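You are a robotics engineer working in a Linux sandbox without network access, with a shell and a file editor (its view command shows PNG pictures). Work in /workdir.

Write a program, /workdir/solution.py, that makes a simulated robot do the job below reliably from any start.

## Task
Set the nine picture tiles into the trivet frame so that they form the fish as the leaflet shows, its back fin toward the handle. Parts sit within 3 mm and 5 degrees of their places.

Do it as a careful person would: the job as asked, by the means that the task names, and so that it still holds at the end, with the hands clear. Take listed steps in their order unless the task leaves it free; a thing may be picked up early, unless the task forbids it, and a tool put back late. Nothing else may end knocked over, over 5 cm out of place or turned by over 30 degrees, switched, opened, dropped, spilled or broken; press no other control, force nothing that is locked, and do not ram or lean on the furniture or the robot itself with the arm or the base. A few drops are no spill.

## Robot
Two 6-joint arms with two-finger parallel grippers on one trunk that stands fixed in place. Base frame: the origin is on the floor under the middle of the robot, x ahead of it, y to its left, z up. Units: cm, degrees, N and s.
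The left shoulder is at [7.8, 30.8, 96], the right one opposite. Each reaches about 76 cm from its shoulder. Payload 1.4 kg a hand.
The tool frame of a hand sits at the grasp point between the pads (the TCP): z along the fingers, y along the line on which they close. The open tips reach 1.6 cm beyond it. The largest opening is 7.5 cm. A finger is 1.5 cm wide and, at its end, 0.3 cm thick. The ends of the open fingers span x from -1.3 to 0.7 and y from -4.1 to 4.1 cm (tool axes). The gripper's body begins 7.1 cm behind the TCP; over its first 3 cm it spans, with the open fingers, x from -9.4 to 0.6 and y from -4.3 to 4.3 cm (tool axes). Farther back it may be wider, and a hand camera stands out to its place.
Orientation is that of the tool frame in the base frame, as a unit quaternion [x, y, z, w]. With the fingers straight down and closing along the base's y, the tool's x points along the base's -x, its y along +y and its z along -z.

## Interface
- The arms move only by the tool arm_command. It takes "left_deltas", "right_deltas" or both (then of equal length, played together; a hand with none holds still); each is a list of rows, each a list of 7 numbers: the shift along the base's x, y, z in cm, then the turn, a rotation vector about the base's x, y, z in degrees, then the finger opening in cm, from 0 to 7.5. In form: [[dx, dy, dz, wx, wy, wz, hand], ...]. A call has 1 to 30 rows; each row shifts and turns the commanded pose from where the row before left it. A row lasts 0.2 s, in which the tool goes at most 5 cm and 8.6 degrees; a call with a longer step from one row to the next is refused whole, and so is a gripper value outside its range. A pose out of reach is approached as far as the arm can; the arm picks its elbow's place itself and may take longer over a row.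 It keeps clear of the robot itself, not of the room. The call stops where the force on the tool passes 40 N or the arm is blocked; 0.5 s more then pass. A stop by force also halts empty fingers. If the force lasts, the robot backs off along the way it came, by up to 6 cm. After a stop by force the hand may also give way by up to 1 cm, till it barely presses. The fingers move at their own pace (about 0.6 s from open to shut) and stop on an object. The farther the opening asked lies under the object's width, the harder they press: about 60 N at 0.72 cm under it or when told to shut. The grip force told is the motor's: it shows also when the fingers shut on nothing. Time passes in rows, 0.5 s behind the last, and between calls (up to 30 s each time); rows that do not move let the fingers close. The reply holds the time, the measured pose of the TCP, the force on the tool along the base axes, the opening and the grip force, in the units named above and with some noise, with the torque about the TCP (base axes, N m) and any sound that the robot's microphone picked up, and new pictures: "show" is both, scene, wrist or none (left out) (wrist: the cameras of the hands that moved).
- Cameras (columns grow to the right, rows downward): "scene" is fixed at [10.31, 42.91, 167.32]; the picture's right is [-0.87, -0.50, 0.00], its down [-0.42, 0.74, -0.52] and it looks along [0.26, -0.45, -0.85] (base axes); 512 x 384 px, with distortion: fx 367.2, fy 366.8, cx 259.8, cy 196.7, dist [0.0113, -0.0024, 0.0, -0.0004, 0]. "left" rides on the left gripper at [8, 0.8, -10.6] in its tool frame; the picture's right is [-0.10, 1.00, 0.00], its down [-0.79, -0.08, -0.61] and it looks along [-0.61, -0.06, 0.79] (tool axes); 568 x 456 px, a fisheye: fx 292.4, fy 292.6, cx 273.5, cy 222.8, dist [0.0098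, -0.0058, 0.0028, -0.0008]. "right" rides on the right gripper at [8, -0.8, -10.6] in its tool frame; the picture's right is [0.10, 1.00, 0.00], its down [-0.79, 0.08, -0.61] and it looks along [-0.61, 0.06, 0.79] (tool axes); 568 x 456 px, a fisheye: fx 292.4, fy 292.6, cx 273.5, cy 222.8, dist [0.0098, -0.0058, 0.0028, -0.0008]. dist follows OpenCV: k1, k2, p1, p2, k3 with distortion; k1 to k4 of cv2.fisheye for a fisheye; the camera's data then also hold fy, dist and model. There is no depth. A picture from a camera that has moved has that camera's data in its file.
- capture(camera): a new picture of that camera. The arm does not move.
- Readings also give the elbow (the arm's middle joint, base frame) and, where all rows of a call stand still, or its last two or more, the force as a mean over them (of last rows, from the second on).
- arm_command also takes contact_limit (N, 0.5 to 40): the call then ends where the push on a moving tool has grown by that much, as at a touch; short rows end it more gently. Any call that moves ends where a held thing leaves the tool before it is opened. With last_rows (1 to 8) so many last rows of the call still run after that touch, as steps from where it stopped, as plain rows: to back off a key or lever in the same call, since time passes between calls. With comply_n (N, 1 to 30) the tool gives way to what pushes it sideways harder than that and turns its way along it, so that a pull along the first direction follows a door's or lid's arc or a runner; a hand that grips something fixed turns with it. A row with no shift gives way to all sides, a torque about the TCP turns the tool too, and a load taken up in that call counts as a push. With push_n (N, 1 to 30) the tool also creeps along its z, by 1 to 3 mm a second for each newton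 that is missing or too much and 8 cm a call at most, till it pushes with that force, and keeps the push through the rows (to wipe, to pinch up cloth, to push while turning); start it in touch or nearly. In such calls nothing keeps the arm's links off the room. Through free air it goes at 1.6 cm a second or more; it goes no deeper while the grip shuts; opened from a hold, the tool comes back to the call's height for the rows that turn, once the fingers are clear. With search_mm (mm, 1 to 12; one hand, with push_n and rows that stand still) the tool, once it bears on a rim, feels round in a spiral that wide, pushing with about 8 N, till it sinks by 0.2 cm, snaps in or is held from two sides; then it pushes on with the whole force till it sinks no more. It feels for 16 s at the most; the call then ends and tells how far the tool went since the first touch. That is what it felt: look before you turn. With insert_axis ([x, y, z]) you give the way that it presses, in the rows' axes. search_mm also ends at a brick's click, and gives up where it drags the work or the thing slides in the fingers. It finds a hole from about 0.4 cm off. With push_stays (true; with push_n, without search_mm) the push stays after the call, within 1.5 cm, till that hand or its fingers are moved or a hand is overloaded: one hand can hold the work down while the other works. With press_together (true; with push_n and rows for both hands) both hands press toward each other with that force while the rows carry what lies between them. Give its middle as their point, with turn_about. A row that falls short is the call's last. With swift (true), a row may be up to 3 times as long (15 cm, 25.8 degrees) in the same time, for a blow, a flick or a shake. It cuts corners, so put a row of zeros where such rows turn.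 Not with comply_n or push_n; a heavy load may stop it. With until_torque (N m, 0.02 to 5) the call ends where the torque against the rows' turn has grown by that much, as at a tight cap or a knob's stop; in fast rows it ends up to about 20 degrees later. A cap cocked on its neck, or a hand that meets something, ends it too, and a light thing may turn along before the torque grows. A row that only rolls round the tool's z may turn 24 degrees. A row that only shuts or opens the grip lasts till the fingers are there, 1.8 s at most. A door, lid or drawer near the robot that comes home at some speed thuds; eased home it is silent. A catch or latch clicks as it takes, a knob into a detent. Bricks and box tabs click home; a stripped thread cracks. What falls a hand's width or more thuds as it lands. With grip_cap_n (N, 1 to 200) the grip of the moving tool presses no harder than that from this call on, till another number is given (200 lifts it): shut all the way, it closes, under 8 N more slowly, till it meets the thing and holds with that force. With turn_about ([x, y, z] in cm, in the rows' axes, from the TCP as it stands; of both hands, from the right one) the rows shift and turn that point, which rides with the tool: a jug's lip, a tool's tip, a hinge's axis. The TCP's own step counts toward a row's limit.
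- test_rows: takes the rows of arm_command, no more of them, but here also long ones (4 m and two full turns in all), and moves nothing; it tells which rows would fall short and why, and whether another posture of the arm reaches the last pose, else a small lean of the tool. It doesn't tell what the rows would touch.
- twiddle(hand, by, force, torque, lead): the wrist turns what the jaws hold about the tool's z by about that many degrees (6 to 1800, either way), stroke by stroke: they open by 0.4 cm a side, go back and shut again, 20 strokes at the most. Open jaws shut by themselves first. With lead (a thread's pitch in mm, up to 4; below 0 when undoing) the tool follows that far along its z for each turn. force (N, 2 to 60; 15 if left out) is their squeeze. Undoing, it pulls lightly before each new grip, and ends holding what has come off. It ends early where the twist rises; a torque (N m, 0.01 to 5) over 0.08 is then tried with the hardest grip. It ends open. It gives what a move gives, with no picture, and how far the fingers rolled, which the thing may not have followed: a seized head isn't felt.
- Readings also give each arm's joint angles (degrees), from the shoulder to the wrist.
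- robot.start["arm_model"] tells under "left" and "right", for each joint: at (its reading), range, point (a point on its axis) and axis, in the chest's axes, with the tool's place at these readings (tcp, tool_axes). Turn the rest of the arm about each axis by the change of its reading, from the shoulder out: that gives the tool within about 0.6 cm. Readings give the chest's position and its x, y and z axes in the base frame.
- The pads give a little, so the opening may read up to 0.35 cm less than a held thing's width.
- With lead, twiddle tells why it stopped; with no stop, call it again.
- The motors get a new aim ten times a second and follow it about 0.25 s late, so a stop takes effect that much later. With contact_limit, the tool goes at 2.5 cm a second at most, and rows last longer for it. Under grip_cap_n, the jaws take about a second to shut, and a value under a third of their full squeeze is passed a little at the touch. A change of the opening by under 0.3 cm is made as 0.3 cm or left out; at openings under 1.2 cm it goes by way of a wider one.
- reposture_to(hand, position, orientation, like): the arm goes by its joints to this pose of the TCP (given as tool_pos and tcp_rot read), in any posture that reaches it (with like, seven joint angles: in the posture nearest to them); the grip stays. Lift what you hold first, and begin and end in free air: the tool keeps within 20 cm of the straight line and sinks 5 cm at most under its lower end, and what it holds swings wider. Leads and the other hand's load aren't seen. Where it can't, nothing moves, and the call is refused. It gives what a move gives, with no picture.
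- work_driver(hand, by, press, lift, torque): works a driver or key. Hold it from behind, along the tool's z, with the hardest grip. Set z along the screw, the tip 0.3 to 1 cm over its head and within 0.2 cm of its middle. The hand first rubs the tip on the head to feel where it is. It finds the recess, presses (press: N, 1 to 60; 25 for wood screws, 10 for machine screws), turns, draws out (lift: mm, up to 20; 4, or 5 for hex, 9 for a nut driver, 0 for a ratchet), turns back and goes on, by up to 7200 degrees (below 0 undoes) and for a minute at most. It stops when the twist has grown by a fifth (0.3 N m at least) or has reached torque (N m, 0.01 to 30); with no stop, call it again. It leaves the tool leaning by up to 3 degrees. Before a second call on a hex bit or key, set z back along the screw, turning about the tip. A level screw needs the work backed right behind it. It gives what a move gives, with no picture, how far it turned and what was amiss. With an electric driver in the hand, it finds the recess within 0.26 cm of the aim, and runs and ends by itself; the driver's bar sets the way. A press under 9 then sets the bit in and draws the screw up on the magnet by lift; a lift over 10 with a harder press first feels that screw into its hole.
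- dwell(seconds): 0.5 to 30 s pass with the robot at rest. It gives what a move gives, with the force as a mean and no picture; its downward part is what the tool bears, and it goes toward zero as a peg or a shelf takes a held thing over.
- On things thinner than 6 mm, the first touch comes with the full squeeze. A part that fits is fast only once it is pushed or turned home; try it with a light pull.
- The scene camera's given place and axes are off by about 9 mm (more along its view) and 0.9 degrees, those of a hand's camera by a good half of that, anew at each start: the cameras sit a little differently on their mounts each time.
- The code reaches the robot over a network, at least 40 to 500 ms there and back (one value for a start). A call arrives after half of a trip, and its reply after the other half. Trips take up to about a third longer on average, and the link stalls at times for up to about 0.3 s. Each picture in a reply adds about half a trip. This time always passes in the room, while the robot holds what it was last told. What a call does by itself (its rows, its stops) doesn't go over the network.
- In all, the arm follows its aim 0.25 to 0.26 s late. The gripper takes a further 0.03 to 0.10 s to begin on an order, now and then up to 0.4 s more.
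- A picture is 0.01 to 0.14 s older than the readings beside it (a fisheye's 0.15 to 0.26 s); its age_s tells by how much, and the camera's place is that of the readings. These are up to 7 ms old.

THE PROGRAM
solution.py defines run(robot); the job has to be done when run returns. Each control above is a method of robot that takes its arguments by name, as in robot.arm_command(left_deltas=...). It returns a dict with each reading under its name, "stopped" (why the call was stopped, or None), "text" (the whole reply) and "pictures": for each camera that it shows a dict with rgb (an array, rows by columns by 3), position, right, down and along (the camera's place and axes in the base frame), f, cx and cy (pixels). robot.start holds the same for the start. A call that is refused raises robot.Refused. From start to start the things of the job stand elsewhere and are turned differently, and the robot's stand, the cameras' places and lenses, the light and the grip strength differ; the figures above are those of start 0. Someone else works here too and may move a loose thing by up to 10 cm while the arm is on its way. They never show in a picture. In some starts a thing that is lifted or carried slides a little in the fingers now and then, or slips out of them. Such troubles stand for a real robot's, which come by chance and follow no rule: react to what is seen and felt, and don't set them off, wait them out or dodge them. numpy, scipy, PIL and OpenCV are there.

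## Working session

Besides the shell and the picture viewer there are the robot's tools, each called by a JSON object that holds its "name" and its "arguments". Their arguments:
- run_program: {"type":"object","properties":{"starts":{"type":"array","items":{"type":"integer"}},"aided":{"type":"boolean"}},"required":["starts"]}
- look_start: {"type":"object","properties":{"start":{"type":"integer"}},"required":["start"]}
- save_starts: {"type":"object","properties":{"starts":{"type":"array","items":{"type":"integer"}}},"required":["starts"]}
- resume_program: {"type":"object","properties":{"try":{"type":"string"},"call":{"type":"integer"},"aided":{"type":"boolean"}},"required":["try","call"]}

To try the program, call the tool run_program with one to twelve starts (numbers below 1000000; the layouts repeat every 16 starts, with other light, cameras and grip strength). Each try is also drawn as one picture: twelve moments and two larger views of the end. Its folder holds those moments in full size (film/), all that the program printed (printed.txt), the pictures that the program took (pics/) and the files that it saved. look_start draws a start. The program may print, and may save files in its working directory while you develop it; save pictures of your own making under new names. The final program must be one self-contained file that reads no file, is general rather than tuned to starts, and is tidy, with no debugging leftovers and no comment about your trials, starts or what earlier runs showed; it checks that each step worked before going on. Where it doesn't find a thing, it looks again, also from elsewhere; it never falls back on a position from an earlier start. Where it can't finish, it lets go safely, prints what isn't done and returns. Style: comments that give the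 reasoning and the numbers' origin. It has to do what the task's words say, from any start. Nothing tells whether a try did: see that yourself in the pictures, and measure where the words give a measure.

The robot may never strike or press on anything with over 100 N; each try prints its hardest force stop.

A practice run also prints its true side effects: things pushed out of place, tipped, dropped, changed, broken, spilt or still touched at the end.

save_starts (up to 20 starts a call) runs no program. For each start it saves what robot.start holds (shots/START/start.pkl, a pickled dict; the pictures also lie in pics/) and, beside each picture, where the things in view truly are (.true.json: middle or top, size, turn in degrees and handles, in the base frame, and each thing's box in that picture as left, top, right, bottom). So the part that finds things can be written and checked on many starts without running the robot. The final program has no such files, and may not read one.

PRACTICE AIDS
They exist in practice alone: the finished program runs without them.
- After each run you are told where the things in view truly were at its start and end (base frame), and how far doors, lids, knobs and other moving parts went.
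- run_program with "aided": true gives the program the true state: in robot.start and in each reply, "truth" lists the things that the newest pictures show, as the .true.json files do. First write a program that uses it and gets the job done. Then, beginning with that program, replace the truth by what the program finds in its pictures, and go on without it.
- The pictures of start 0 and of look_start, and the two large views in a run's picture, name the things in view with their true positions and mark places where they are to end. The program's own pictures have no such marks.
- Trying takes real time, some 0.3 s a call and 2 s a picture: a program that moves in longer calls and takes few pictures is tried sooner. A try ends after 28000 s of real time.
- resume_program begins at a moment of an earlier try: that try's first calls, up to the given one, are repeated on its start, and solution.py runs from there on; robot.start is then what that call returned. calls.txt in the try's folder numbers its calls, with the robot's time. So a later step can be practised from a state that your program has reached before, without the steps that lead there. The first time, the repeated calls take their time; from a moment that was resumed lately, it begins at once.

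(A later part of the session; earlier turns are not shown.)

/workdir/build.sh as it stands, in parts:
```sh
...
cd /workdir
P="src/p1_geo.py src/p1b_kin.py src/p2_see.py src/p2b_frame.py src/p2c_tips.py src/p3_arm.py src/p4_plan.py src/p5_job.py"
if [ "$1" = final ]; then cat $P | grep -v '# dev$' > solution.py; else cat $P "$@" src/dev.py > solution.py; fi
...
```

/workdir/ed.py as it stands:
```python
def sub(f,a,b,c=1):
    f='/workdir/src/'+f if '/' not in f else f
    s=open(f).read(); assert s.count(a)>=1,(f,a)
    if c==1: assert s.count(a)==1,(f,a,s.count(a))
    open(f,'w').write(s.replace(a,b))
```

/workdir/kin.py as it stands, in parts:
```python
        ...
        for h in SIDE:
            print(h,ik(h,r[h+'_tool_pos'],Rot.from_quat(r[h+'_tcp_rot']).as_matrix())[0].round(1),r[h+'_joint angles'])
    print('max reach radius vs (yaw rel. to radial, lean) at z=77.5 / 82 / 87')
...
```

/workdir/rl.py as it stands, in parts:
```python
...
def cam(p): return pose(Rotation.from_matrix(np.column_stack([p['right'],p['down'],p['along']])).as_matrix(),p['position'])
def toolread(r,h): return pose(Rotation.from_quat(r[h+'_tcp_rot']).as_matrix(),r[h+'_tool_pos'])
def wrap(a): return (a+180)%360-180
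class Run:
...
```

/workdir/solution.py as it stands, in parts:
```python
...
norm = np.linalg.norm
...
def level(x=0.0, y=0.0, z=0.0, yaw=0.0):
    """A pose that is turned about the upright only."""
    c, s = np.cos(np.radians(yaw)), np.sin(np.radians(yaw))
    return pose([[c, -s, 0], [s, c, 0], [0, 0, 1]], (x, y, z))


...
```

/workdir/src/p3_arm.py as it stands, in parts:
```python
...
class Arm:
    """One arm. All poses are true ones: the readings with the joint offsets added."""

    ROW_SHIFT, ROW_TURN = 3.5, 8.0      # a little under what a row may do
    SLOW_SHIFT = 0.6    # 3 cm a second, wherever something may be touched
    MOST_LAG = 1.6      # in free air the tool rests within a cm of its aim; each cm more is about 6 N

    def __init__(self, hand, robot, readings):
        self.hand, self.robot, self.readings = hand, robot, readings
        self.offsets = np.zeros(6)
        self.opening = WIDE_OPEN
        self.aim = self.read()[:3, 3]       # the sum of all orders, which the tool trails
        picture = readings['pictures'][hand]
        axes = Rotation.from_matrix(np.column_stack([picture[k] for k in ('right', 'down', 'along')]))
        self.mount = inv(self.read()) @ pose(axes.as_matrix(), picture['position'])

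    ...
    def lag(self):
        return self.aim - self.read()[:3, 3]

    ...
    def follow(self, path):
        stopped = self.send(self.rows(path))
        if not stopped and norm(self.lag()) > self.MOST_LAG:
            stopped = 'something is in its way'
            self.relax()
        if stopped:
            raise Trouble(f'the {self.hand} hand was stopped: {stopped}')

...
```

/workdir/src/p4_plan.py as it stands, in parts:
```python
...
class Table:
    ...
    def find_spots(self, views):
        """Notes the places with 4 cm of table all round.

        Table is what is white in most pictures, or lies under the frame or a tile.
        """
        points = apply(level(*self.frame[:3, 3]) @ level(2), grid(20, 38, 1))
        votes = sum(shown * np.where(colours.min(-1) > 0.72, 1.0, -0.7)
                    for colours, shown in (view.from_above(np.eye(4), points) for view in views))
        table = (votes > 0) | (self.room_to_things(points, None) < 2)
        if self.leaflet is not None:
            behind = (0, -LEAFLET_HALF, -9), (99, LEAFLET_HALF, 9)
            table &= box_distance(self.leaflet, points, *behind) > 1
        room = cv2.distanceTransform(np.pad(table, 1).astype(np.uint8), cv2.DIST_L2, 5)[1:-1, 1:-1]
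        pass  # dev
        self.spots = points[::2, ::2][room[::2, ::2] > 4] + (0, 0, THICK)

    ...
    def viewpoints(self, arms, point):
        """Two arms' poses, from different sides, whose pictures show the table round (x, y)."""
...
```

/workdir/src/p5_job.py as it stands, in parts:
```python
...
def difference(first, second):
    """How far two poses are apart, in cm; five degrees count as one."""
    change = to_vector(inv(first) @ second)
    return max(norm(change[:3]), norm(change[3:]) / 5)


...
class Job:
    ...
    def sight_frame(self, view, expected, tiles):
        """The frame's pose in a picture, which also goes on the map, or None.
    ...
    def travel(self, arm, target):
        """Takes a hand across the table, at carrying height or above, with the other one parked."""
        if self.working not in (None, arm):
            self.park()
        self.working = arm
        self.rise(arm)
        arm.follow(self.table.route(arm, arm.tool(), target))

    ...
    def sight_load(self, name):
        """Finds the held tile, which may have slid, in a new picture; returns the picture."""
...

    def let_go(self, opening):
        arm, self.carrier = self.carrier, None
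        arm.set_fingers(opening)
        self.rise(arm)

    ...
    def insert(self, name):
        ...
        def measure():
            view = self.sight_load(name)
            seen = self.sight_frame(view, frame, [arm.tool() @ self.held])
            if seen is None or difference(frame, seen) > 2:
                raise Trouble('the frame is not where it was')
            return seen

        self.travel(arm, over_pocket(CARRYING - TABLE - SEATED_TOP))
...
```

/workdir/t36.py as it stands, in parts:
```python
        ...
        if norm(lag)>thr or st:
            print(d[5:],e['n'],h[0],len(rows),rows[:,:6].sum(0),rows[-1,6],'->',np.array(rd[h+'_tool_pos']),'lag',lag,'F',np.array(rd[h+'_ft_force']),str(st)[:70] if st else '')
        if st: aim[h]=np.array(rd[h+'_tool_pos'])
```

```bash
cd /workdir && export OMP_NUM_THREADS=1 OPENBLAS_NUM_THREADS=1; cat > t37.py <<'E'
from rl import *
import sys
R=Run(sys.argv[1]); a,b=int(sys.argv[2]),int(sys.argv[3])
for e in R.L:
    if e['kind']=='call' and a<=e['n']<=b:
        r=e['reply']
        if 't' not in r: continue
        print(e['n'],e['call'],r['t'],*[(h,r.get(h+'_tool_pos'),r.get(h+'_ft_force'),r.get(h+'_joint angles'),r.get(h+'_elbow')) for h in sys.argv[4:5]])
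        if 'as far' in r['text'] or r.get('stopped'): print('   ',r['text'][:600].replace('\n',' | '))
E
python t37.py runs/024_start19 543 556 left; python t37.py runs/024_start19 550 552 right | head -3; cat src/p1b_kin.py
```

```text
543 arm_command 698.9 ('left', [35.76, 26.8, 81.25], [0.2, 0.0, -1.7], [5.3, 18.0, 0.0, 123.4, 28.8, 91.5, 11.2], [16.1, 29.11, 121.1])
544 arm_command 699.7 ('left', [35.78, 26.87, 81.75], [0.7, 0.8, -0.7], [5.2, 17.3, 0.0, 122.9, 30.0, 91.5, 11.1], [15.81, 29.09, 121.19])
545 arm_command 702.8 ('left', [39.6, -12.11, 81.92], [-2.3, 2.5, -0.4], [49.3, 76.1, 0.0, 18.7, 75.2, 94.2, 47.1], [23.99, 9.11, 102.41])
546 dwell 703.8 ('left', [40.84, -13.39, 84.1], [-2.9, 4.3, 3.5], [49.2, 73.7, 0.0, 19.0, 72.0, 94.3, 47.1], [23.91, 9.3, 103.41])
547 dwell 704.9 ('left', [39.7, -12.05, 81.24], [-12.1, 13.6, 0.1], [49.2, 74.5, 0.0, 23.3, 72.0, 94.3, 47.1], [23.9, 9.2, 102.99])
548 dwell 706.0 ('left', [38.84, -11.06, 79.74], [-21.3, 25.6, -3.8], [49.2, 74.6, 0.0, 26.6, 72.0, 94.3, 47.1], [23.9, 9.2, 102.99])
549 dwell 707.1 ('left', [38.84, -11.07, 79.74], [-21.3, 25.3, -2.6], [49.2, 74.6, 0.0, 26.6, 72.0, 94.3, 47.1], [23.9, 9.2, 102.99])
551 arm_command 708.8 ('left', [38.84, -11.07, 79.74], [-21.8, 25.4, -1.8], [49.2, 74.6, 0.0, 26.6, 72.0, 94.3, 47.1], [23.9, 9.2, 102.99])
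    t: 708.8 | left_tool_pos: [38.84, -11.07, 79.74] | left_tcp_rot: [0.016, 0.997, -0.019, 0.068] | left_ft_force: [-21.8, 25.4, -1.8] | left_wrist_torque: [-0.21, -0.16, -0.03] | left_opening: 4.71 | left_grip_force: 52.1 | left_joint angles: [49.2, 74.6, 0.0, 26.6, 72.0, 94.3, 47.1] | left_elbow: [23.9, 9.2, 102.99] | left hand out of reach, approached as far as the arm can: row 1 (row 1: the arm can't take that pose from this posture; short by 2.1 cm and 0.0 degrees) | right_tool_pos: [20.86, -47.6, 97.09] | right_tcp_rot: [0.165, 0.986, -0.016, -0.002] | right_ft_force: [-0.3, -0.5, -0.5] | right_wrist_torque: [0.0, 0
552 arm_command 709.7 ('left', [38.72, -11.07, 79.65], [-7.9, 9.5, 2.6], [49.1, 74.8, 0.0, 26.4, 72.2, 93.7, 47.1], [24.01, 9.19, 102.9])
    t: 709.7 | left_tool_pos: [38.72, -11.07, 79.65] | left_tcp_rot: [0.016, 0.998, -0.021, 0.063] | left_ft_force: [-7.9, 9.5, 2.6] | left_wrist_torque: [-0.14, 0.03, -0.02] | left_opening: 4.71 | left_grip_force: 52.1 | left_joint angles: [49.1, 74.8, 0.0, 26.4, 72.2, 93.7, 47.1] | left_elbow: [24.01, 9.19, 102.9] | left hand out of reach, approached as far as the arm can: row 1 (row 1: the arm can't take that pose from this posture; short by 1.1 cm and 0.0 degrees) | right_tool_pos: [20.87, -47.6, 97.09] | right_tcp_rot: [0.165, 0.986, -0.016, -0.002] | right_ft_force: [-0.5, 0.2, -0.9] | right_wrist_torque: [0.01, 0.0,
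553 arm_command 710.6 ('left', [39.16, -11.49, 80.37], [-22.5, 27.2, 1.3], [49.1, 74.2, 0.0, 26.1, 71.5, 93.7, 47.1], [23.9, 9.3, 103.21])
554 arm_command 713.0 ('left', [34.86, 5.46, 82.91], [3.5, -3.8, -0.7], [42.8, 32.9, 0.0, 96.5, 43.8, 90.0, -21.2], [18.02, 18.92, 118.22])
555 arm_command 715.6 ('left', [36.55, 3.7, 79.84], [0.2, -1.6, 13.1], [42.2, 36.8, 0.0, 97.6, 34.1, 88.1, -21.7], [19.19, 18.0, 117.1])
556 arm_command 716.5 ('left', [36.72, 3.8, 80.53], [-3.1, 3.1, 0.6], [41.9, 37.0, 0.0, 95.5, 37.0, 87.8, -21.9], [19.31, 18.12, 117.12])
551 arm_command 708.8 ('right', [20.86, -47.6, 97.09], [-0.3, -0.5, -0.5], [-44.1, -1.4, 0.0, 108.1, 72.5, 91.6, -25.1], [7.02, -31.0, 122.39])
    t: 708.8 | left_tool_pos: [38.84, -11.07, 79.74] | left_tcp_rot: [0.016, 0.997, -0.019, 0.068] | left_ft_force: [-21.8, 25.4, -1.8] | left_wrist_torque: [-0.21, -0.16, -0.03] | left_opening: 4.71 | left_grip_force: 52.1 | left_joint angles: [49.2, 74.6, 0.0, 26.6, 72.0, 94.3, 47.1] | left_elbow: [23.9, 9.2, 102.99] | left hand out of reach, approached as far as the arm can: row 1 (row 1: the arm can't take that pose from this posture; short by 2.1 cm and 0.0 degrees) | right_tool_pos: [20.86, -47.6, 97.09] | right_tcp_rot: [0.165, 0.986, -0.016, -0.002] | right_ft_force: [-0.3, -0.5, -0.5] | right_wrist_torque: [0.0, 0
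552 arm_command 709.7 ('right', [20.87, -47.6, 97.09], [-0.5, 0.2, -0.9], [-44.0, -1.4, 0.0, 108.0, 72.5, 91.6, -25.1], [7.02, -31.0, 122.39])
# ------------------------------------------------------------------------- arm kinematics
# The arms' measures, as robot.start["arm_model"] gives them. The joints are: swivel, shoulder,
# elbow, wrist pitch, wrist yaw and roll. The swivel's axis stands at (6, +-30), the shoulder
# 2 cm out from it and 96 cm high.
SIDES = {'left': 1, 'right': -1}
SHOULDER_OUT, UPPER_ARM, FOREARM, WRIST = 2.0, 26.4, 25.23, 7.37
FOREARM_BEND = np.radians(13.76)
WRIST_TO_TCP = np.array([4.35, 0, 16.7])
JOINT_LOW = np.array([-173, -88, 2, -88, -88, -118])
JOINT_HIGH = np.array([173, 118, 175, 88, 88, 118])
# How far a joint's reading is usually off; together that is the 2 to 6 degrees told for the hand.
JOINT_DOUBT = np.array([1.3, 0.7, 0.6, 2.0, 1.7, 3.0])


def arm_base(hand):
    return np.array([6.0, 30.0 * SIDES[hand], 96.0])


def joints_of(hand, tools):
    """The joint angles (degrees) for poses, and how many cm the arm could still stretch."""
    wrist = tools[..., :3, 3] - tools[..., :3, :3] @ WRIST_TO_TCP - arm_base(hand)
    swivel = np.arctan2(wrist[..., 1], wrist[..., 0])
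    c, s = np.cos(swivel), np.sin(swivel)
    # The tool's x and z: outward in the arm's plane, to its side, and up.
    x, z = [(c * tools[..., 0, k] + s * tools[..., 1, k], c * tools[..., 1, k] - s * tools[..., 0, k],
             tools[..., 2, k]) for k in (0, 2)]
    pitch, side = np.arctan2(z[0], -z[2]), np.arcsin(np.clip(z[1], -1, 1))
    roll = np.arctan2(-x[1], -(x[0] * np.cos(pitch) + x[2] * np.sin(pitch)) * np.cos(side))
    out = np.hypot(wrist[..., 0], wrist[..., 1]) - SHOULDER_OUT - WRIST * np.sin(pitch)
    up = wrist[..., 2] + WRIST * np.cos(pitch)
    spare = UPPER_ARM + FOREARM - np.hypot(out, up)
    span = np.clip(np.hypot(out, up), UPPER_ARM - FOREARM + 0.01, UPPER_ARM + FOREARM - 0.01)
    shoulder = (np.arctan2(out, up)
                - np.arccos((UPPER_ARM ** 2 + span ** 2 - FOREARM ** 2) / (2 * UPPER_ARM * span)))
    elbow = (FOREARM_BEND
             + np.arccos((span ** 2 - UPPER_ARM ** 2 - FOREARM ** 2) / (2 * UPPER_ARM * FOREARM)))
    joints = [swivel, shoulder, elbow, np.pi - pitch - shoulder - elbow, side, roll]
    return np.degrees(np.stack(joints, -1)), spare


def tool_of(hand, joints):
    """The pose for joint angles."""
    swivel, shoulder, elbow, bend, side, roll = np.radians(joints)
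    pitch, forearm = np.pi - shoulder - elbow - bend, shoulder + elbow - FOREARM_BEND
    out = SHOULDER_OUT + UPPER_ARM * np.sin(shoulder) + FOREARM * np.sin(forearm) + WRIST * np.sin(pitch)
    up = UPPER_ARM * np.cos(shoulder) + FOREARM * np.cos(forearm) - WRIST * np.cos(pitch)
    z = np.array([np.sin(pitch) * np.cos(side), np.sin(side), -np.cos(pitch) * np.cos(side)])
    ahead = np.array([np.cos(pitch), 0, np.sin(pitch)])
    x = -np.cos(roll) * ahead - np.sin(roll) * np.cross(ahead, z)
    axes = np.column_stack([x, np.cross(z, x), z])
    return level(*arm_base(hand), np.degrees(swivel)) @ pose(axes, (out, 0, up) + axes @ WRIST_TO_TCP)


def shifted_joints(hand, tool, offsets):
    """The pose that results when each joint is turned a little further."""
    return tool_of(hand, joints_of(hand, tool)[0] + offsets)


def fit_joint_offsets(sightings, start):
    """How far each joint truly stands from its reading, and where the frame then lies.

    A sighting is (hand, the tool's pose as read, the frame's pose in the tool's axes, its
    covariance). All of them must show one and the same frame, lying level on the table.
    """
    # Joints are off by a degree or two; sag and play add about 2 mm and 0.3 degrees to a sighting.
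    unexplained = np.diag(np.square([0.2, 0.2, 0.2, 0.3, 0.3, 0.3]))
    scales = [inv(np.linalg.cholesky(covariance + unexplained)) for *_, covariance in sightings]

    def unpack(x):
        return dict(zip(SIDES, x[3:].reshape(2, 6))), level(x[0], x[1], TABLE, x[2])

    def errors(x):
        offsets, frame = unpack(x)
        return np.concatenate([x[3:] / np.tile(JOINT_DOUBT, 2)] + [
            scale @ to_vector(inv(frame) @ shifted_joints(hand, read, offsets[hand]) @ seen)
            for (hand, read, seen, _), scale in zip(sightings, scales)])

    return unpack(least_squares(errors, np.r_[start[:2, 3], yaw_of(start), np.zeros(12)],
                                loss='soft_l1', f_scale=2.0).x)
```

```bash
cd /workdir && cat src/p1_geo.py src/p2b_frame.py
```

```text
"""Set the nine picture tiles into the trivet frame so that they form the fish.

The arms' readings are a centimetre and some degrees off, the pockets forgive two
millimetres. So the readings only bring a hand near. From there on everything is measured
in that hand's own camera: the fingertips, the tile (by its printed drawing) and the frame
(by its outline and ribs). The gap between seated tiles is too narrow for a finger, so a
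tile is gripped by its upper edge, lined up just over its pocket and let go.

Units are cm, degrees and N. A pose is a 4x4 matrix in the base frame.
"""
import contextlib
import copy
import itertools

import cv2
import numpy as np
from scipy import fft
from scipy.interpolate import CubicSpline
from scipy.ndimage import gaussian_filter1d
from scipy.optimize import least_squares
from scipy.spatial.distance import cdist
from scipy.spatial.transform import Rotation

# ---------------------------------------------------------------------------- the things
TABLE = 75.0                  # height of the table top
HALF, THICK = 2.375, 1.5      # a tile is 4.75 wide and 1.5 thick; its pose is that of its top face
# The frame's pose: the middle of its grid at table height, x toward the handle.
# Its measures were taken from close pictures.
FRAME_HALF, RIM_INSIDE, RIM_TOP = 9.05, 7.85, 1.7
HANDLE_END, HANDLE_HALF = 12.6, 2.1
PITCH, FLOOR = 5.22, 1.0      # distance between pockets, height of their floors
RIB_HALF, RIB_EAVES, RIB_TOP = 0.16, 1.31, 1.51     # a rib is a brown wall with a pale roof
SEATED_TOP = FLOOR + THICK

# The tiles in the leaflet's order: row by row from the handle, left to right. A tile's x
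# points up in its picture, so a seated tile has the frame's axes. Colours are shares of the
# table's white, which takes exposure and colour cast out of them.
COLOURS = {
    'teal': (0.38, 0.80, 0.82), 'yellow': (1.00, 0.90, 0.36), 'blue': (0.42, 0.64, 0.90),
    'pink': (1.05, 0.88, 0.95), 'orange': (1.04, 0.71, 0.36), 'green': (0.61, 0.82, 0.50),
    'purple': (0.70, 0.57, 0.89), 'red': (0.93, 0.40, 0.37), 'grey': (0.73, 0.76, 0.81)}
TILES = list(COLOURS)
DARK_INK, WHITE_INK = 0.26, 1.08

# The fish is one square drawing, cut into the nine tiles. It was traced from close pictures,
# on a canvas of this size; points are (right, down). Fins are white with a dark border.
CANVAS = 14.4
FINS = [[(7.21, 0.99), (8.96, 2.02), (8.66, 4.82), (6.85, 3.87), (5.28, 3.48)],
        [(6.09, 10.75), (7.33, 10.23), (8.35, 9.64), (8.65, 12.99)],
        [(11.16, 6.51), (13.71, 2.94), (12.86, 7.22), (13.75, 11.46), (11.16, 7.93)]]
FIN_BORDER = 0.155
DARK_LINES = [  # width, points: back, belly, root of the tail, gill, mouth
    (0.28, [(0.72, 7.11), (1.37, 5.87), (2.34, 4.77), (3.59, 3.95), (5.14, 3.61), (6.5, 3.96),
            (8.4, 4.72), (9.62, 5.55), (11.01, 6.62)]),
    (0.28, [(0.71, 7.27), (1.37, 8.56), (2.35, 9.64), (3.56, 10.4), (4.97, 10.79), (6.91, 10.4),
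            (8.57, 9.56), (9.62, 8.85), (11.02, 7.77)]),
    (0.25, [(11.09, 6.8), (11.09, 7.63)]),
    (0.15, [(3.65, 4.43), (4.19, 5.64), (4.41, 7.29), (4.17, 8.77), (3.66, 9.99)]),
    (0.13, [(0.88, 7.63), (2.15, 8.08)])]
WHITE_LINES = [  # width, points: five scales, two weeds
    (0.22, [(5.51, 5.28), (6.3, 6.02), (5.52, 6.75)]),
    (0.22, [(5.51, 7.62), (6.3, 8.37), (5.51, 9.09)]),
    (0.22, [(6.82, 6.45), (7.61, 7.19), (6.83, 7.92)]),
    (0.22, [(8.0, 5.42), (8.78, 6.16), (7.99, 6.9)]),
    (0.22, [(7.98, 7.48), (8.77, 8.22), (7.99, 8.95)]),
    (0.27, [(1.17, 11.31), (1.27, 11.7), (0.69, 12.74), (1.24, 13.71), (1.09, 14.28)]),
    (0.27, [(2.49, 11.31), (2.58, 11.72), (2.01, 12.75), (2.55, 13.7), (2.42, 14.27)])]
RINGS = [  # middle, radius, border: three bubbles and the eye
    ((2.89, 1.12), 0.56, 0.08), ((1.71, 2.29), 0.41, 0.08), ((1.11, 3.61), 0.29, 0.08),
    ((2.72, 6.41), 0.62, 0.10)]
SPOTS = [  # middle, half axes: the pupil and two pebbles
    ((2.68, 6.38), (0.26, 0.26)), ((10.65, 13.52), (0.75, 0.6)), ((12.27, 13.64), (0.76, 0.6))]

# The leaflet leans back on its stand. Its pose: the middle of its lower edge, x toward its back.
LEAFLET_HALF, LEAFLET_DEPTH, LEAFLET_TOP, LEAFLET_SLOPE = 21.0, 19.3, 26.5, 62.0
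LEAFLET_PICTURES = [  # up the sheet, to the left, half size
    (19, 13.5, 3.7), (19, 0, 3.7), (19, -13.5, 3.7), (6, 13.5, 3.6), (6.7, 0, 4.7), (6, -13.5, 4.2)]

# A fingertip in the tool's axes: its end, its edges toward and away from the camera, its thickness.
TIP_END, TIP_NEAR, TIP_FAR, TIP_THICK = 1.6, 0.65, -0.25, 0.3
# What a hand's camera sees of the hand, traced in its pictures: a finger (y from its pad) and the palm.
FINGER = np.array([(TIP_NEAR, 0, TIP_END), (TIP_FAR, 0, TIP_END), (TIP_NEAR, TIP_THICK, TIP_END),
                   (-3.8, 0, -3.6), (1.4, 0, -6.1), (1.4, 1.8, -6.1), (1.4, 0, -7.1), (1.4, 1.8, -7.1)])
PALM = np.array([(1.7, y, z) for y in (-4.3, 0, 4.3) for z in (-7.1, -11)])
WIDE_OPEN = 7.5


# ------------------------------------------------------------------------------- geometry
inv = np.linalg.inv
norm = np.linalg.norm


def pose(rotation, position):
    matrix = np.eye(4)
    matrix[:3, :3], matrix[:3, 3] = rotation, position
    return matrix


def level(x=0.0, y=0.0, z=0.0, yaw=0.0):
    """A pose that is turned about the upright only."""
    c, s = np.cos(np.radians(yaw)), np.sin(np.radians(yaw))
    return pose([[c, -s, 0], [s, c, 0], [0, 0, 1]], (x, y, z))


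def turned(vector):
    """The pose of a rotation vector in degrees."""
    return pose(Rotation.from_rotvec(vector, degrees=True).as_matrix(), 0)


def from_vector(vector):
    """The pose of a shift and a rotation vector."""
    return level(*vector[:3]) @ turned(vector[3:])


def to_vector(matrix):
    return np.r_[matrix[:3, 3], Rotation.from_matrix(matrix[:3, :3]).as_rotvec(degrees=True)]


def raised(matrix, height):
    return level(z=height) @ matrix


def moved(matrix, shift, turn):
    """A pose turned about its own origin and shifted, both in the base's axes."""
    return pose((turn @ matrix)[:3, :3], matrix[:3, 3] + shift)


def apply(matrix, points):
    return np.asarray(points) @ matrix[:3, :3].T + matrix[:3, 3]


def yaw_of(matrix):
    return np.degrees(np.arctan2(matrix[1, 0] - matrix[0, 1], matrix[0, 0] + matrix[1, 1]))


def tilt_of(matrix):
    return np.degrees(np.arccos(np.clip(matrix[2, 2], -1, 1)))


def levelled(thing):
    return level(*thing[:3, 3], yaw_of(thing))


def pocket(name):
    """Where that tile belongs, in the frame's axes."""
    row, column = divmod(TILES.index(name), 3)
    return level(PITCH * (1 - row), PITCH * (1 - column), SEATED_TOP)


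def woodness(rgb):
    """1 for the frame's brown, whatever its brightness, fading to 0 for grey and for other hues.

    In that brown, green lies 0.58 of the way from red down to blue.
    """
    red, green, blue = np.moveaxis(rgb, -1, 0)
    strength = (red - blue) / (red + green + blue + 0.2)
    hue = (red - green) / np.maximum(red - blue, 0.02)
    return np.clip((strength - 0.04) / 0.04, 0, 1) * np.clip((0.45 - abs(hue - 0.58)) / 0.15, 0, 1)


def guess_frame(view, plane, half_x, half_y):
    """The rough pose of the frame, up to quarter turns: a brown square ring on the bare table."""
    scale, border = 2, 15
    colours, shown = view.from_above(plane @ level(z=RIM_TOP - 0.4),
                                     grid(half_x + border, half_y + border, 2 * scale))
    matcher = Matcher(shrunk((woodness(colours) - 0.5) * shown, 2))
    yaws, scores = range(-45, 45, 6), []
    for yaw in yaws:
        reach = abs(apply(level(yaw=-yaw), grid(border, border, scale))).max(-1)
        ring = (reach < FRAME_HALF) * np.where(reach > FRAME_HALF - 2, 1.0, 0.3)
        around = (reach > FRAME_HALF) & (reach < FRAME_HALF + 2.5)
        scores.append(matcher.sums(ring / ring.sum() - around / around.sum(), 0))
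    points = grid(*np.divide(scores[0].shape, 2 * scale), scale)
    return [plane @ guess for guess in peaks(np.array(scores), yaws, points, 2, 0.2)]


def frame_edges(eye):
    """Points on the frame's edges as seen from eye, with the way from brown to light at each.

    These are the outline against the table and both flanks of the four pale ribs.
    """
    points, outward = [], []
    for quarter in range(4):
        turn = level(yaw=90 * quarter)
        x, _, z = apply(inv(turn), eye)
        along = np.arange(-8.4, 8.5, 0.3)
        edges = [(FRAME_HALF, 0.0 if x > FRAME_HALF else RIM_TOP, 1,
                  along[abs(along) > HANDLE_HALF + 1] if quarter == 0 else along)]
        for side in (-1, 1):
            # The outline of a rib's roof is its eaves or its ridge, whichever sticks out.
            eaves, ridge = (PITCH / 2 + side * RIB_HALF, RIB_EAVES), (PITCH / 2, RIB_TOP)
            outline = max(eaves, ridge, key=lambda p: side * (p[0] - x) / (z - p[1]))
            edges.append((*outline, -side,
                          along[(abs(abs(along) - PITCH / 2) > 0.7) & (abs(along) < 6.8)]))
        for across, height, sign, places in edges:
            points.append(apply(turn, [(across, y, height) for y in places]))
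            outward.append(np.tile(sign * turn[:3, 0], (len(places), 1)))
    return np.concatenate(points), np.concatenate(outward)


def hidden_by(tile, points, eye, grown=0.2):
    """Which points lie behind a tile, seen from eye."""
    eye, points = apply(inv(tile), eye), apply(inv(tile), points)
    corners = np.array([(-HALF - grown, -HALF - grown, -THICK), (HALF + grown, HALF + grown, grown)])
    crossings = (corners[:, None] - eye) / (points - eye + 1e-9)
    enters, leaves = crossings.min(0).max(1), crossings.max(0).min(1)
    return (enters < leaves) & (enters < 1)


# How far a first guess at the frame may be off, as slack and reaches for fit_edges: before the
# arm's offsets are known, afterwards, and when seated tiles show where it is.
UNCALIBRATED = (3, 3, 2, 6, 6, 10), (14, 10, 7, 4, 3, 3)
CALIBRATED = (3, 3, 0.7, 2, 2, 10), (20, 14, 10, 7, 4, 3, 3)
ANCHORED = (0.2, 0.2, 0.2, 2, 2, 2), (10, 7, 4, 3, 3)


def fit_frame(view, start, slack, reaches, seated=(), others=()):
    """The frame's pose near start and its covariance, or None if the picture doesn't bear it out.

    seated (names) and others (poses) are the tiles that may hide parts of it.
    """
    def unhidden(frame, points):
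        eye = apply(inv(frame), view.camera[:3, 3])
        tiles = [pocket(name) for name in seated] + [inv(frame) @ other for other in others]
        return ~np.any([hidden_by(tile, points, eye) for tile in tiles] + [np.zeros(len(points))], 0)

    def edges(frame):
        points, outward = frame_edges(apply(inv(frame), view.camera[:3, 3]))
        free = unhidden(frame, points)
        return points[free], outward[free]

    def rate(_, points, profiles):
        # Blue tells brown from pale best. A rib is too thin to ask for no brown beyond it.
        wood, outline = woodness(profiles), abs(points[:, :2]).max(1, keepdims=True) > RIM_INSIDE
        return (steepness(profiles[..., 2]),
                np.roll(wood, 12, axis=1) * (1 - outline * np.roll(wood, -12, axis=1)))

    frame, covariance, _, found, agree = fit_edges(view, start, slack, reaches, edges, rate)
    fit_frame.dbg = (fit_edges.dbg[0], found, agree, fit_edges.dbg[1])  # dev
    # The ribs alone also fit one pocket further on, so the rim must not show bare table.
    middle = (FRAME_HALF + RIM_INSIDE) / 2
    rim = np.concatenate([apply(level(yaw=yaw), [(middle, y, RIM_TOP) for y in np.arange(-8, 8.1, 0.5)])
                          for yaw in range(0, 360, 90)])
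    colours, shown = view.from_above(frame, rim[None])
    shown &= unhidden(frame, rim)
    bare = shown & (woodness(colours) < 0.2) & (colours.min(-1) > 0.55)
    fit_frame.bare = bare.sum() / max(shown.sum(), 1)  # dev
    # 40 points are 12 cm of edge.
    if agree.sum() < max(40, 0.7 * found.sum()) or bare.sum() > 0.15 * shown.sum():
        return None
    return (frame, covariance) if tilt_of(frame) < 2 * slack[3] else None


def find_frame(view, expected, seated, others):
    """The frame's pose in a close picture, near the expected one or else within 13 cm, or None."""
    def shifts():
        for name in reversed(seated):
            home = expected @ pocket(name)
            tile, match = fit_tile(view, name, home, (1.0, 2.0), (20, 14, 9, 6, 4, 3, 2))
            if match > 0.7:
                yield (tile - home)[:3, 3]

    def guesses():
        # Of a frame that is nearly full, too few edges show to give its distance. Its tiles do.
        if len(seated) > 2 and (anchors := list(itertools.islice(shifts(), 3))):
            yield level(*np.median(anchors, 0)) @ expected, *ANCHORED
        find_frame.anchored = False  # dev
        yield expected, *CALIBRATED
        for guess in guess_frame(free, levelled(expected), 13, 13):
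            yield guess, *CALIBRATED

    find_frame.anchored = True  # dev
    free = view.beside_hand()
    fits = (fit_frame(free, *guess, seated, others) for guess in guesses())
    return next(filter(None, fits), (None, None))[0]


def handle_side(view, frame):
    """How brown each quarter turn of the frame's pose is where the handle would be."""
    patch = level((FRAME_HALF + HANDLE_END) / 2 + 0.4, 0, RIM_TOP - 0.5)
    looks = [view.from_above(frame @ level(yaw=90 * quarter) @ patch, grid(0.8, 1.2, 4))
             for quarter in range(4)]
    return np.array([(woodness(colours) * shown).mean() for colours, shown in looks])
```

```bash
cd /workdir && cat src/p2_see.py src/p2c_tips.py
```

```text
# --------------------------------------------------------------------------------- vision
class View:
    """A picture of a hand's fisheye camera, which sits at mount in the axes of the tool."""

    def __init__(self, picture, tool, mount, opening=WIDE_OPEN):
        self.rgb = np.asarray(picture['rgb'], np.float32)
        self.tool, self.camera, self.opening = tool, tool @ mount, opening
        self.focal = np.array([picture['f'], picture['fy']])
        self.centre = np.array([picture['cx'], picture['cy']])
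        self.lens = np.r_[np.asarray(picture['dist'])[::-1], 1.0].astype(np.float32)
        # The table is the brightest large surface in sight.
        pixels = self.rgb[::4, ::4].reshape(-1, 3)
        brightness = pixels.min(1)
        low, high = np.percentile(brightness, (75, 95))
        self.white = np.maximum(pixels[(brightness >= low) & (brightness <= high)].mean(0), 1)
        self.rgb = self.rgb / self.white
        # The lens lights a circle of 300 pixels round the middle; the picture's corners are black.
        self.usable = np.zeros(self.rgb.shape[:2], np.uint8)
        cv2.circle(self.usable, self.centre.astype(int).tolist(), 300, 1, cv2.FILLED)
        self.usable[[0, 1, -2, -1]] = self.usable[:, [0, 1, -2, -1]] = 0

    def beside_hand(self):
        """The same view, but what lies behind the hand itself, or within 5 pixels, is not shown."""
        view = copy.copy(self)
        view.usable = self.usable.copy()
        for part in [PALM] + [(FINGER + (0, self.opening / 2, 0)) * (1, side, 1) for side in (-1, 1)]:
            outline = cv2.convexHull(self.project(self.tool, part).astype(np.int32))
            cv2.fillConvexPoly(view.usable, outline, 0)
            cv2.polylines(view.usable, [outline], True, 0, 10)
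        return view

    def project(self, thing, points):
        """The pixels of points that are given in a thing's axes."""
        points = np.asarray(points)
        x, y, z = apply(inv(self.camera) @ thing, points.reshape(-1, 3)).T.astype(np.float32, 'C')
        radius = np.sqrt(x * x + y * y) + 1e-9
        angle = np.arctan2(radius, z)
        bend = angle * np.polyval(self.lens, np.minimum(angle, 1.4) ** 2) / radius
        (fx, fy), (cx, cy) = self.focal, self.centre
        return np.stack([x * bend * fx + cx, y * bend * fy + cy], -1).reshape(*points.shape[:-1], 2)

    def rays(self, pixels):
        """Unit directions in the camera's axes."""
        p = (np.asarray(pixels) - self.centre) / self.focal
        bent = norm(p, axis=-1, keepdims=True) + 1e-9
        angle = bent
        for _ in range(5):
            angle = bent / np.polyval(self.lens, angle ** 2)
        return np.concatenate([p / bent * np.sin(angle), np.cos(angle)], -1)

    def shows(self, pixels):
        """Which pixels lie in the usable part of the picture."""
        height, width = self.usable.shape
        nearest = np.clip(pixels + 0.5, 0, (width - 1, height - 1)).astype(int)
        return self.usable[nearest[..., 1], nearest[..., 0]] > 0

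    def colours(self, pixels):
        """Colours at a 2-d array of pixels, as shares of the table's white."""
        return cv2.remap(self.rgb, pixels.astype(np.float32), None, cv2.INTER_LINEAR,
                         borderMode=cv2.BORDER_REPLICATE)

    def from_above(self, plane, points):
        """The plane's colours at a grid of its points, and where the picture shows them."""
        pixels = self.project(plane, points)
        return self.colours(pixels), self.shows(pixels)


def grid(half_x, half_y, scale):
    """Points of a plane, scale to the cm, laid out like a picture: x up, y left."""
    axes = [((n - 1) / 2 - np.arange(n)) / scale
            for n in (round(2 * half_x * scale), round(2 * half_y * scale))]
    x, y = np.meshgrid(*axes, indexing='ij')
    return np.stack([x, y, np.zeros_like(x)], -1)


def blurred(image, sigma_down, sigma_across=None):
    return cv2.GaussianBlur(image, (0, 0), sigmaX=sigma_across or sigma_down, sigmaY=sigma_down)


def shrunk(image, factor):
    return cv2.resize(image, None, fx=1 / factor, fy=1 / factor, interpolation=cv2.INTER_AREA)


SCALE, MARGIN = 20, 1.1     # tiles are compared at 20 points a cm, with this much around them
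TILE_GRID = grid(HALF + MARGIN, HALF + MARGIN, SCALE)


def draw_tiles():
    """For each tile, on TILE_GRID: how much of its colour, of dark ink and of white ink."""
    canvas = np.zeros((round(6 * HALF * 10 * SCALE),) * 2, np.uint8)
    fine = len(canvas) / CANVAS
    dark, white = 1, 2

    def dots(points):
        return np.round(np.asarray(points) * fine - 0.5).astype(np.int32)

    def line(ink, width, points):
        along = np.r_[0, np.cumsum(norm(np.diff(points, axis=0), axis=1))]
        curve = CubicSpline(along, points)(np.linspace(0, along[-1], 40))
        cv2.polylines(canvas, [dots(curve)], False, ink, round(width * fine))

    def oval(ink, middle, half_axes):
        turn = np.linspace(0, 2 * np.pi, 60)
        cv2.fillPoly(canvas, [dots(middle + np.c_[np.cos(turn), np.sin(turn)] * half_axes)], ink)

    for corners in FINS:
        cv2.fillPoly(canvas, [dots(corners)], white)
        cv2.polylines(canvas, [dots(corners)], True, dark, round(FIN_BORDER * fine))
    for width, points in DARK_LINES:
        line(dark, width, points)
    for width, points in WHITE_LINES:
        line(white, width, points)
    for middle, radius, border in RINGS:
        oval(dark, middle, radius + border / 2)
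        oval(white, middle, radius - border / 2)
    for middle, half_axes in SPOTS:
        oval(dark, middle, half_axes)
    layers = np.stack([shrunk((canvas == ink).astype(np.float32), 10) for ink in range(3)], -1)
    pieces = [piece for row in np.split(layers, 3) for piece in np.split(row, 3, axis=1)]
    pad = round(MARGIN * SCALE)
    return {name: np.pad(piece, ((pad, pad), (pad, pad), (0, 0)))
            for name, piece in zip(TILES, pieces)}


LAYERS = draw_tiles()


def contrasts(rgb):
    """Brightness and two colour differences; shadows change these two least."""
    return (rgb @ np.array([[0.3, 1, 0.5], [0.5, -1, 0.5], [0.2, 0, -1]])).astype(np.float32)


class Matcher:
    """Weighted sums of an image's channels under a mask, for all places of the mask at once."""

    def __init__(self, *channels):
        self.shape = channels[0].shape
        self.size = [fft.next_fast_len(n, True) for n in self.shape]
        self.spectra = fft.rfft2(np.array(channels, np.float32), self.size)

    def sums(self, mask, channels):
        product = self.spectra[channels] * fft.rfft2(mask.astype(np.float32), self.size).conj()
        rows, columns = np.subtract(self.shape, mask.shape[-2:]) + 1
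        return fft.irfft2(product, self.size)[..., :rows, :columns]


def peaks(score, yaws, points, count, least):
    """The best places of score[yaw, row, column] that lie apart, as poses in the plane."""
    best, found = score.max(0), []
    while len(found) < count and best.max() > least:
        at = np.unravel_index(best.argmax(), best.shape)
        found.append(level(*points[at], yaws[score[(slice(None), *at)].argmax()]))
        best[norm(points - points[at], axis=-1) < 2.5] = -np.inf
    return found


def guess_tiles(view, name, plane, half_x, half_y, on_table=True):
    """Rough poses of a tile in a stretch of a plane, by matching its picture from above.

    On the table, the white round the tile is matched too; elsewhere only the tile itself.
    """
    scale, size, yaws = 4, len(TILE_GRID), range(0, 360, 12)
    border = HALF + MARGIN - 0.5 / scale
    fine, shown = view.from_above(plane, grid(half_x + border, half_y + border, 2 * scale))
    image = np.moveaxis(contrasts(shrunk(np.where(shown[..., None], fine, 0.85), 2)), -1, 0)
    matcher = Matcher(*image, (image ** 2).sum(0))
    layers = blurred(LAYERS[name], 0.1 * SCALE)
    picture = layers @ np.array([COLOURS[name], [DARK_INK] * 3, [WHITE_INK] * 3])
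    # Next to a tile the table lies in its shadow.
    picture = contrasts(picture + 0.85 * (1 - layers.sum(-1, keepdims=True)))
    weight = np.where(abs(TILE_GRID).max(-1) < HALF - 0.1, 1.0, 0.5 * on_table)
    weight *= norm(TILE_GRID, axis=-1) < HALF + MARGIN
    scores = []
    for yaw in yaws:
        turn = cv2.getRotationMatrix2D(((size - 1) / 2,) * 2, yaw, 1)
        mask, model = (shrunk(cv2.warpAffine(a, turn, (size, size)), SCALE // scale)
                       for a in (weight, picture))
        mask, model = mask / mask.sum(), np.moveaxis(model, -1, 0)
        usual = (model * mask).sum((1, 2), keepdims=True)
        variety = ((model - usual) ** 2 * mask).sum()
        *means, square = matcher.sums(mask, [0, 1, 2, 3])
        common = matcher.sums((model - usual) * mask, [0, 1, 2]).sum(0)
        # The score is the patterns' correlation, less the difference of the mean colours.
        spread = np.maximum(square - np.square(means).sum(0), 0.5 * variety)
        scores.append(common / np.sqrt(spread * variety) - norm((means - usual)[1:], axis=0)
                      - 0.5 * abs(means[0] - usual[0]))
    points = grid(*np.divide(scores[0].shape, 2 * scale), scale)
    guess_tiles.dbg = np.max(scores)  # dev
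    return [plane @ guess for guess in peaks(np.array(scores), yaws, points, 2, 0.15)]


def fit_edges(view, start, slack, reaches, edges, rate):
    """Refine a thing's pose by its edges, looking fewer pixels to each side every time.

    slack: how far (cm, degrees) each of the pose's six numbers may be from start.
    edges(pose) gives points on level edges and the way outward at each.
    rate(pose, points, profiles) gives, along colour profiles across those edges, how steeply
    the colour changes and how well the colours on both sides suit the edge.
    Returns the pose, its covariance, and which points were in view, found and met the fit.
    """
    thing, prior = start, 1 / np.square(slack)
    for reach in reaches:
        points, outward = edges(thing)
        pixels = view.project(thing, points)
        along = view.project(thing, points + 0.1 * np.cross(outward, (0, 0, 1))) - pixels
        along /= norm(along, axis=1, keepdims=True) + 1e-9
        across = along[:, ::-1] * (1, -1)
        across *= np.sign(((view.project(thing, points + 0.1 * outward) - pixels) * across)
                          .sum(1, keepdims=True))
        steps = np.arange(-reach - 3, reach + 3.1, 0.25)
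        line = pixels[:, None] + steps[:, None] * across[:, None]
        profiles = np.mean([view.colours(line + k * along[:, None]) for k in (-1.2, 0, 1.2)], 0)
        rise, suits = rate(thing, points, profiles)
        # Once an edge is clear at all, suiting and being near count for more than strength.
        rating = (np.minimum(rise, 0.05 + 0.1 * rise) * suits * (1 - 0.4 * abs(steps) / reach)
                  * view.shows(line) * (abs(steps) <= reach))
        rating[:, 1:-1] *= (rise[:, 1:-1] > rise[:, :-2]) & (rise[:, 1:-1] >= rise[:, 2:])
        rows, at = np.arange(len(points)), np.clip(rating.argmax(1), 1, len(steps) - 2)
        found = rating[rows, at] > 0.012        # above the picture's grain
        # A parabola through the steepest three samples gives the edge to a fraction of a pixel.
        before, peak, after = (rise[rows, at + k] for k in (-1, 0, 1))
        offset = steps[at] + 0.125 * (before - after) / np.where(found, before - 2 * peak + after, 1)
        jacobian = np.stack([((view.project(thing @ from_vector(d), points) - pixels) * across).sum(1)
                             for d in 0.1 * np.eye(6)], 1) / 0.1
        # Least squares that heed far-off points less and less: those belong to something else.
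        change = np.zeros(6)
        for spread in np.maximum(reach * np.array([2, 1, 0.5, 0.3, 0.2, 0.2]), 0.5):
            # Points along one edge share their errors: each counts as good to 1.4 pixels only.
            weighted = jacobian.T * (0.5 * found / (1 + ((jacobian @ change - offset) / spread) ** 2))
            information = weighted @ jacobian + np.diag(prior)
            change = np.linalg.solve(information,
                                     weighted @ offset - prior * to_vector(inv(start) @ thing))
        thing = thing @ from_vector(change)
    fit_edges.dbg = pixels + offset[:, None] * across, abs(jacobian @ change - offset)  # dev
    # A point meets the fit within 0.8 pixels or 0.06 cm.
    near = abs(jacobian @ change - offset) < np.maximum(0.8, 0.06 * norm(jacobian[:, :3], axis=1))
    return thing, inv(information), view.shows(pixels), found, found & near


def steepness(profiles):
    """The change per pixel along profiles that are sampled in quarter pixels."""
    return 4 * gaussian_filter1d(profiles, 2.5, axis=1, order=1)


def colour_border(name):
    """Points round a tile's own colour, at its rim and at the ink, and the way out at each."""
    soft = blurred(LAYERS[name][..., 0], 0.04 * SCALE)
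    slope = np.stack([*np.gradient(soft), np.zeros_like(soft)], -1)
    steep = norm(slope, axis=-1)
    # Corners and the narrow ends of lines have no clear way out; they are less steep.
    on_border = (abs(soft - 0.5) < 0.26) & (steep > 0.75 * np.median(steep[abs(soft - 0.5) < 0.26]))
    outward = slope[on_border] / steep[on_border, None]
    points = TILE_GRID[on_border] + outward * ((soft - 0.5) / (steep + 1e-9) / SCALE)[on_border, None]
    chosen = np.unique(np.floor(points / 0.15 + 0.25), axis=0, return_index=True)[1]
    return points[chosen], outward[chosen]


BORDERS = {name: colour_border(name) for name in TILES}


def likeness(view, name, tile):
    """The correlation of a tile's drawing with the picture at that pose, shading aside."""
    steps = view.project(tile, np.eye(3)[:2]) - view.project(tile, np.zeros(3))
    pixel = 1 / norm(steps, axis=1).clip(1)     # in cm, along the tile's x and y
    colours, in_view = view.from_above(tile, TILE_GRID)
    inner = in_view & (abs(TILE_GRID[..., :2]) < HALF - np.minimum(0.05 + 1.5 * pixel, 0.5)).all(-1)
    # The drawing is made as coarse as the picture, and both are divided by their local means.
    drawn = blurred(LAYERS[name], *np.hypot(0.04, 0.7 * pixel) * SCALE)
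    drawn = drawn @ [np.mean(COLOURS[name]), DARK_INK, WHITE_INK]
    detail = [(a / (blurred(a * inner, 0.6 * SCALE) + 1e-9) * blurred(1.0 * inner, 0.6 * SCALE))[inner]
              for a in (drawn, blurred(colours.mean(-1), 0.04 * SCALE))]
    near_ink = blurred(LAYERS[name][..., 1:].sum(-1), 0.25 * SCALE)[inner] > 0.05
    (first, common), (_, second) = np.cov(detail, aweights=0.15 + near_ink)
    return common / np.sqrt(first * second + 1e-12)


def fit_tile(view, name, start, slack=(1.5, 8.0), reaches=(9, 6, 4, 3, 2, 2)):
    """A tile's pose near start, and its match: how well the picture bears it out there (0 to 1).

    slack: how far (cm, degrees) its height and its tilt may be from those of start.
    """
    plain = TILE_GRID[::4, ::4][blurred(LAYERS[name][..., 0], 0.2 * SCALE)[::4, ::4] > 0.9]

    def rate(tile, points, profiles):
        # The hand's shadow may take two thirds of the light from one end of the tile, so its
        # colour is scaled by the brightness of the plain parts near each point.
        colours = view.from_above(tile, plain[None])[0][0]
        usual = np.median(colours, axis=0)
        hue = colours / (colours.sum(1, keepdims=True) + 0.01) - usual / (usual.sum() + 0.01)
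        nearness = np.exp(-2 * cdist(points, plain, 'sqeuclidean'))
        nearness /= 1 + (norm(hue, axis=1) / 0.04) ** 4     # a finger in front is not the tile
        light = (nearness @ colours.sum(1) / nearness.sum(1) / (usual.sum() + 0.01))[:, None]
        strange = (norm(contrasts(profiles - light[..., None] * usual) * (0.5, 1, 1), axis=-1)
                   / (0.1 + 0.12 * np.ptp(usual)))
        # The right edge has the tile's colour 2.5 pixels inside it, and another one just outside.
        inner, outer = np.roll(strange, 10, axis=1), np.roll(strange, -5, axis=1)
        return norm(steepness(profiles), axis=-1) / 1.5, (outer > inner) / (1 + inner ** 4)

    tile, _, shown, _, agree = fit_edges(view, start, (3, 3, slack[0], slack[1], slack[1], 30),
                                         reaches, lambda _: BORDERS[name], rate)
    if shown.mean() < 0.7 or agree.sum() < 30:
        return tile, 0.0
    return tile, likeness(view, name, tile) * agree.sum() / shown.sum()


# The match of a tile's own drawing is 0.5 or more, even half hidden; a look-alike's is under 0.4.
CLEAR_MATCH, SURE_MATCH = 0.45, 0.62


def best_tile(view, name, guesses, **options):
    """The best of the guesses once refined, and its match; the pose is None if none is clear."""
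    tile, match = max((fit_tile(view, name, guess, **options) for guess in guesses),
                      key=lambda fit: fit[1], default=(None, 0.0))
    return (tile if match > CLEAR_MATCH else None), match


def find_tile(view, name, expected, reach=13):
    """A tile's pose in a close picture: where it is expected, or else within reach of that."""
    tile, match = best_tile(view, name, [expected])
    if match < SURE_MATCH:
        guesses = [guess for on_table in (True, False)
                   for guess in guess_tiles(view, name, level(*expected[:3, 3]), reach, reach, on_table)]
        tile, match = best_tile(view, name, [expected] + guesses)
    note('tile', name, match=match, tile=tile, expected=expected)  # dev
    return tile


def find_mount(views, mount):
    """Where the camera really sits on its hand, from the fingertips in its pictures.

    views were taken with the same opening; mount is the camera's given pose in the tool's axes.
    The fingers are what stays dark in all of them. Returns None if a tip isn't clear.
    """
    zoom, half = 4, 40
    view = views[0]
    brightest = np.max([v.rgb.max(-1) for v in views], 0)
    tips = np.array([(TIP_NEAR, side * (view.opening + TIP_THICK) / 2, TIP_END) for side in (-1, 1)])
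    rays = []
    for expected in view.project(view.tool, tips):
        corner = np.round(expected).astype(int) - half
        window = brightest[corner[1]:corner[1] + 2 * half, corner[0]:corner[0] + 2 * half]
        window = cv2.resize(window, None, fx=zoom, fy=zoom, interpolation=cv2.INTER_CUBIC)
        # The fingers come up from the bottom of the picture.
        dark = window < np.percentile(window[-4 * zoom:], 5) + 0.2
        labels = cv2.connectedComponents(dark.astype(np.uint8))[1]
        finger = np.bincount(labels[-1][dark[-1]], minlength=1).argmax()
        rows, columns = np.nonzero(dark & (labels == finger))
        if not len(rows):
            return None
        end = columns[rows < rows.min() + 3 * zoom]
        if np.ptp(end) > 10 * zoom:     # a tip is 6 pixels wide: this has merged with something
            return None
        tip = corner + (np.array([end.mean(), rows.min()]) + 0.5) / zoom - 0.5
        rays.append(mount[:3, :3] @ view.rays(tip))
    # The camera lies on both lines that run from the tips back along these rays.
    across = [np.eye(3) - np.outer(ray, ray) for ray in rays]
    place = np.linalg.solve(sum(across), sum(a @ tip for a, tip in zip(across, tips)))
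    # The given place is off by about 0.5 cm; four times that is a false find.
    return pose(mount[:3, :3], place) if norm(place - mount[:3, 3]) < 2.0 else None


def find_leaflet(views_of_hands, frame):
    """The leaflet's pose, by its six dark pictures on white, or None. It faces the frame."""
    dark = [(up + 0.7 * half * i, left + 0.7 * half * j, 0)
            for up, left, half in LEAFLET_PICTURES for i in (-1, 0, 1) for j in (-1, 0, 1)]
    white = [(up + 3 * i, left + (half + 1.5) * j, 0)
             for up, left, half in LEAFLET_PICTURES for i in (-1, 0, 1) for j in (-1, 1)]
    white += [(0.9, left + 3 * j, 0) for _, left, _ in LEAFLET_PICTURES[3:] for j in (-1, 0, 1)]
    points = apply(turned((0, -LEAFLET_SLOPE, 0)), dark + white)
    signs = np.r_[-np.ones(len(dark)), np.ones(len(white))]
    images = []     # -1 for dark, 1 for white, 0 for the hand, which is dark in all its pictures
    for views in views_of_hands:
        hand = np.max([view.rgb.max(-1) for view in views], 0) < 0.5
        free = 1 - cv2.dilate(hand.astype(np.uint8), np.ones((9, 9)))
        for view in views:
            shade = np.clip((blurred(view.rgb.min(-1), 1.5) - 0.52) / 0.2, -1, 1)
            images.append((view, (shade * free).astype(np.float32)))

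    def score(spots):
        return sum(cv2.remap(image, view.project(np.eye(4), spots).astype(np.float32), None,
                             cv2.INTER_LINEAR) @ signs for view, image in images) / len(signs)

    # First coarsely all over the table behind the frame, then finely round the best place.
    best = level(frame[0, 3] + 25, frame[1, 3], TABLE)
    for half, scale, turns in ((27, 0.75, range(-30, 31, 6)), (2, 2.5, range(-5, 6))):
        places = grid(half, half, scale).reshape(-1, 3) + best[:3, 3]
        scores = np.array([score(places[:, None] + apply(level(yaw=yaw_of(best) + turn), points))
                           for turn in turns])
        turn, place = np.nonzero(scores >= scores.max() - 0.02)
        best = level(*places[place].mean(0), yaw_of(best) + np.take(turns, turn).mean())
    find_leaflet.dbg = scores.max()  # dev
    # A picture that shows all of the leaflet scores up to 1.
    return best if scores.max() > 1.0 else None
```

```bash
cd /workdir && export OMP_NUM_THREADS=1 OPENBLAS_NUM_THREADS=1; cp -r src v/src_024; python - <<'E'
from ed import sub
sub('p4_plan.py', "        pass  # dev\n", "")
sub('p3_arm.py', """    MOST_LAG = 1.6      # in free air the tool rests within a cm of its aim; each cm more is about 6 N
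""", """    MOST_LAG = 1.6      # in free air the tool rests within a cm of its aim; each cm more is about 6 N
    SAG = 1.0           # how much lower it may hang besides, with a load and at full stretch
""")
sub('p3_arm.py', """        if not stopped and norm(self.lag()) > self.MOST_LAG:
""", """        if not stopped and norm(self.lag() - np.clip(self.lag(), 0, (0, 0, self.SAG))) > self.MOST_LAG:
""")
sub('p5_job.py', """            seen = self.sight_frame(view, frame, [arm.tool() @ self.held])
            if seen is None or difference(frame, seen) > 2:
""", """            seen = self.sight_frame(view, frame, [arm.tool() @ self.held])
            if seen is None:
                self.seek_frame(name)
            if seen is None or difference(frame, seen) > 2:
""")
sub('p5_job.py', """    def let_go(self, opening):
""", """    def seek_frame(self, name):
        \"\"\"Looks for the frame from higher up, past the held tile.\"\"\"
        arm, expected = self.carrier, self.table.frame
        for _, tool in self.table.viewpoints([arm], expected[:2, 3]):
            self.travel(arm, tool)
            if self.sight_frame(self.sight_load(name), expected, [arm.tool() @ self.held]) is not None:
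                return

    def let_go(self, opening):
""")
E
cat > src/x_frame.py <<'E'


# dev: the frame is not where the map has it
SHIFT = {'teal': (5, -7, 0, 0), 'yellow': (-8, 5, 0, 10), 'pink': (-6, 3, 0, 12), 'green': (3, 9, 0, -10), 'red': (7, 6, 0, 0)}
_deliver = Job.deliver
def deliver(self, name):
    if name in SHIFT and self.spot is None: self.table.frame = self.table.frame @ level(*SHIFT.pop(name))
    return _deliver(self, name)
Job.deliver = deliver
E
./build.sh src/x_frame.py; awk 'length>105' solution.py | grep -v '# dev' | head
```

```text
1669 solution.py
SHIFT = {'teal': (5, -7, 0, 0), 'yellow': (-8, 5, 0, 10), 'pink': (-6, 3, 0, 12), 'green': (3, 9, 0, -10), 'red': (7, 6, 0, 0)}
        e['pictures'] = {c: {k: v for k, v in p.items() if k != 'rgb'} for c, p in r.get('pictures', {}).items()}
```

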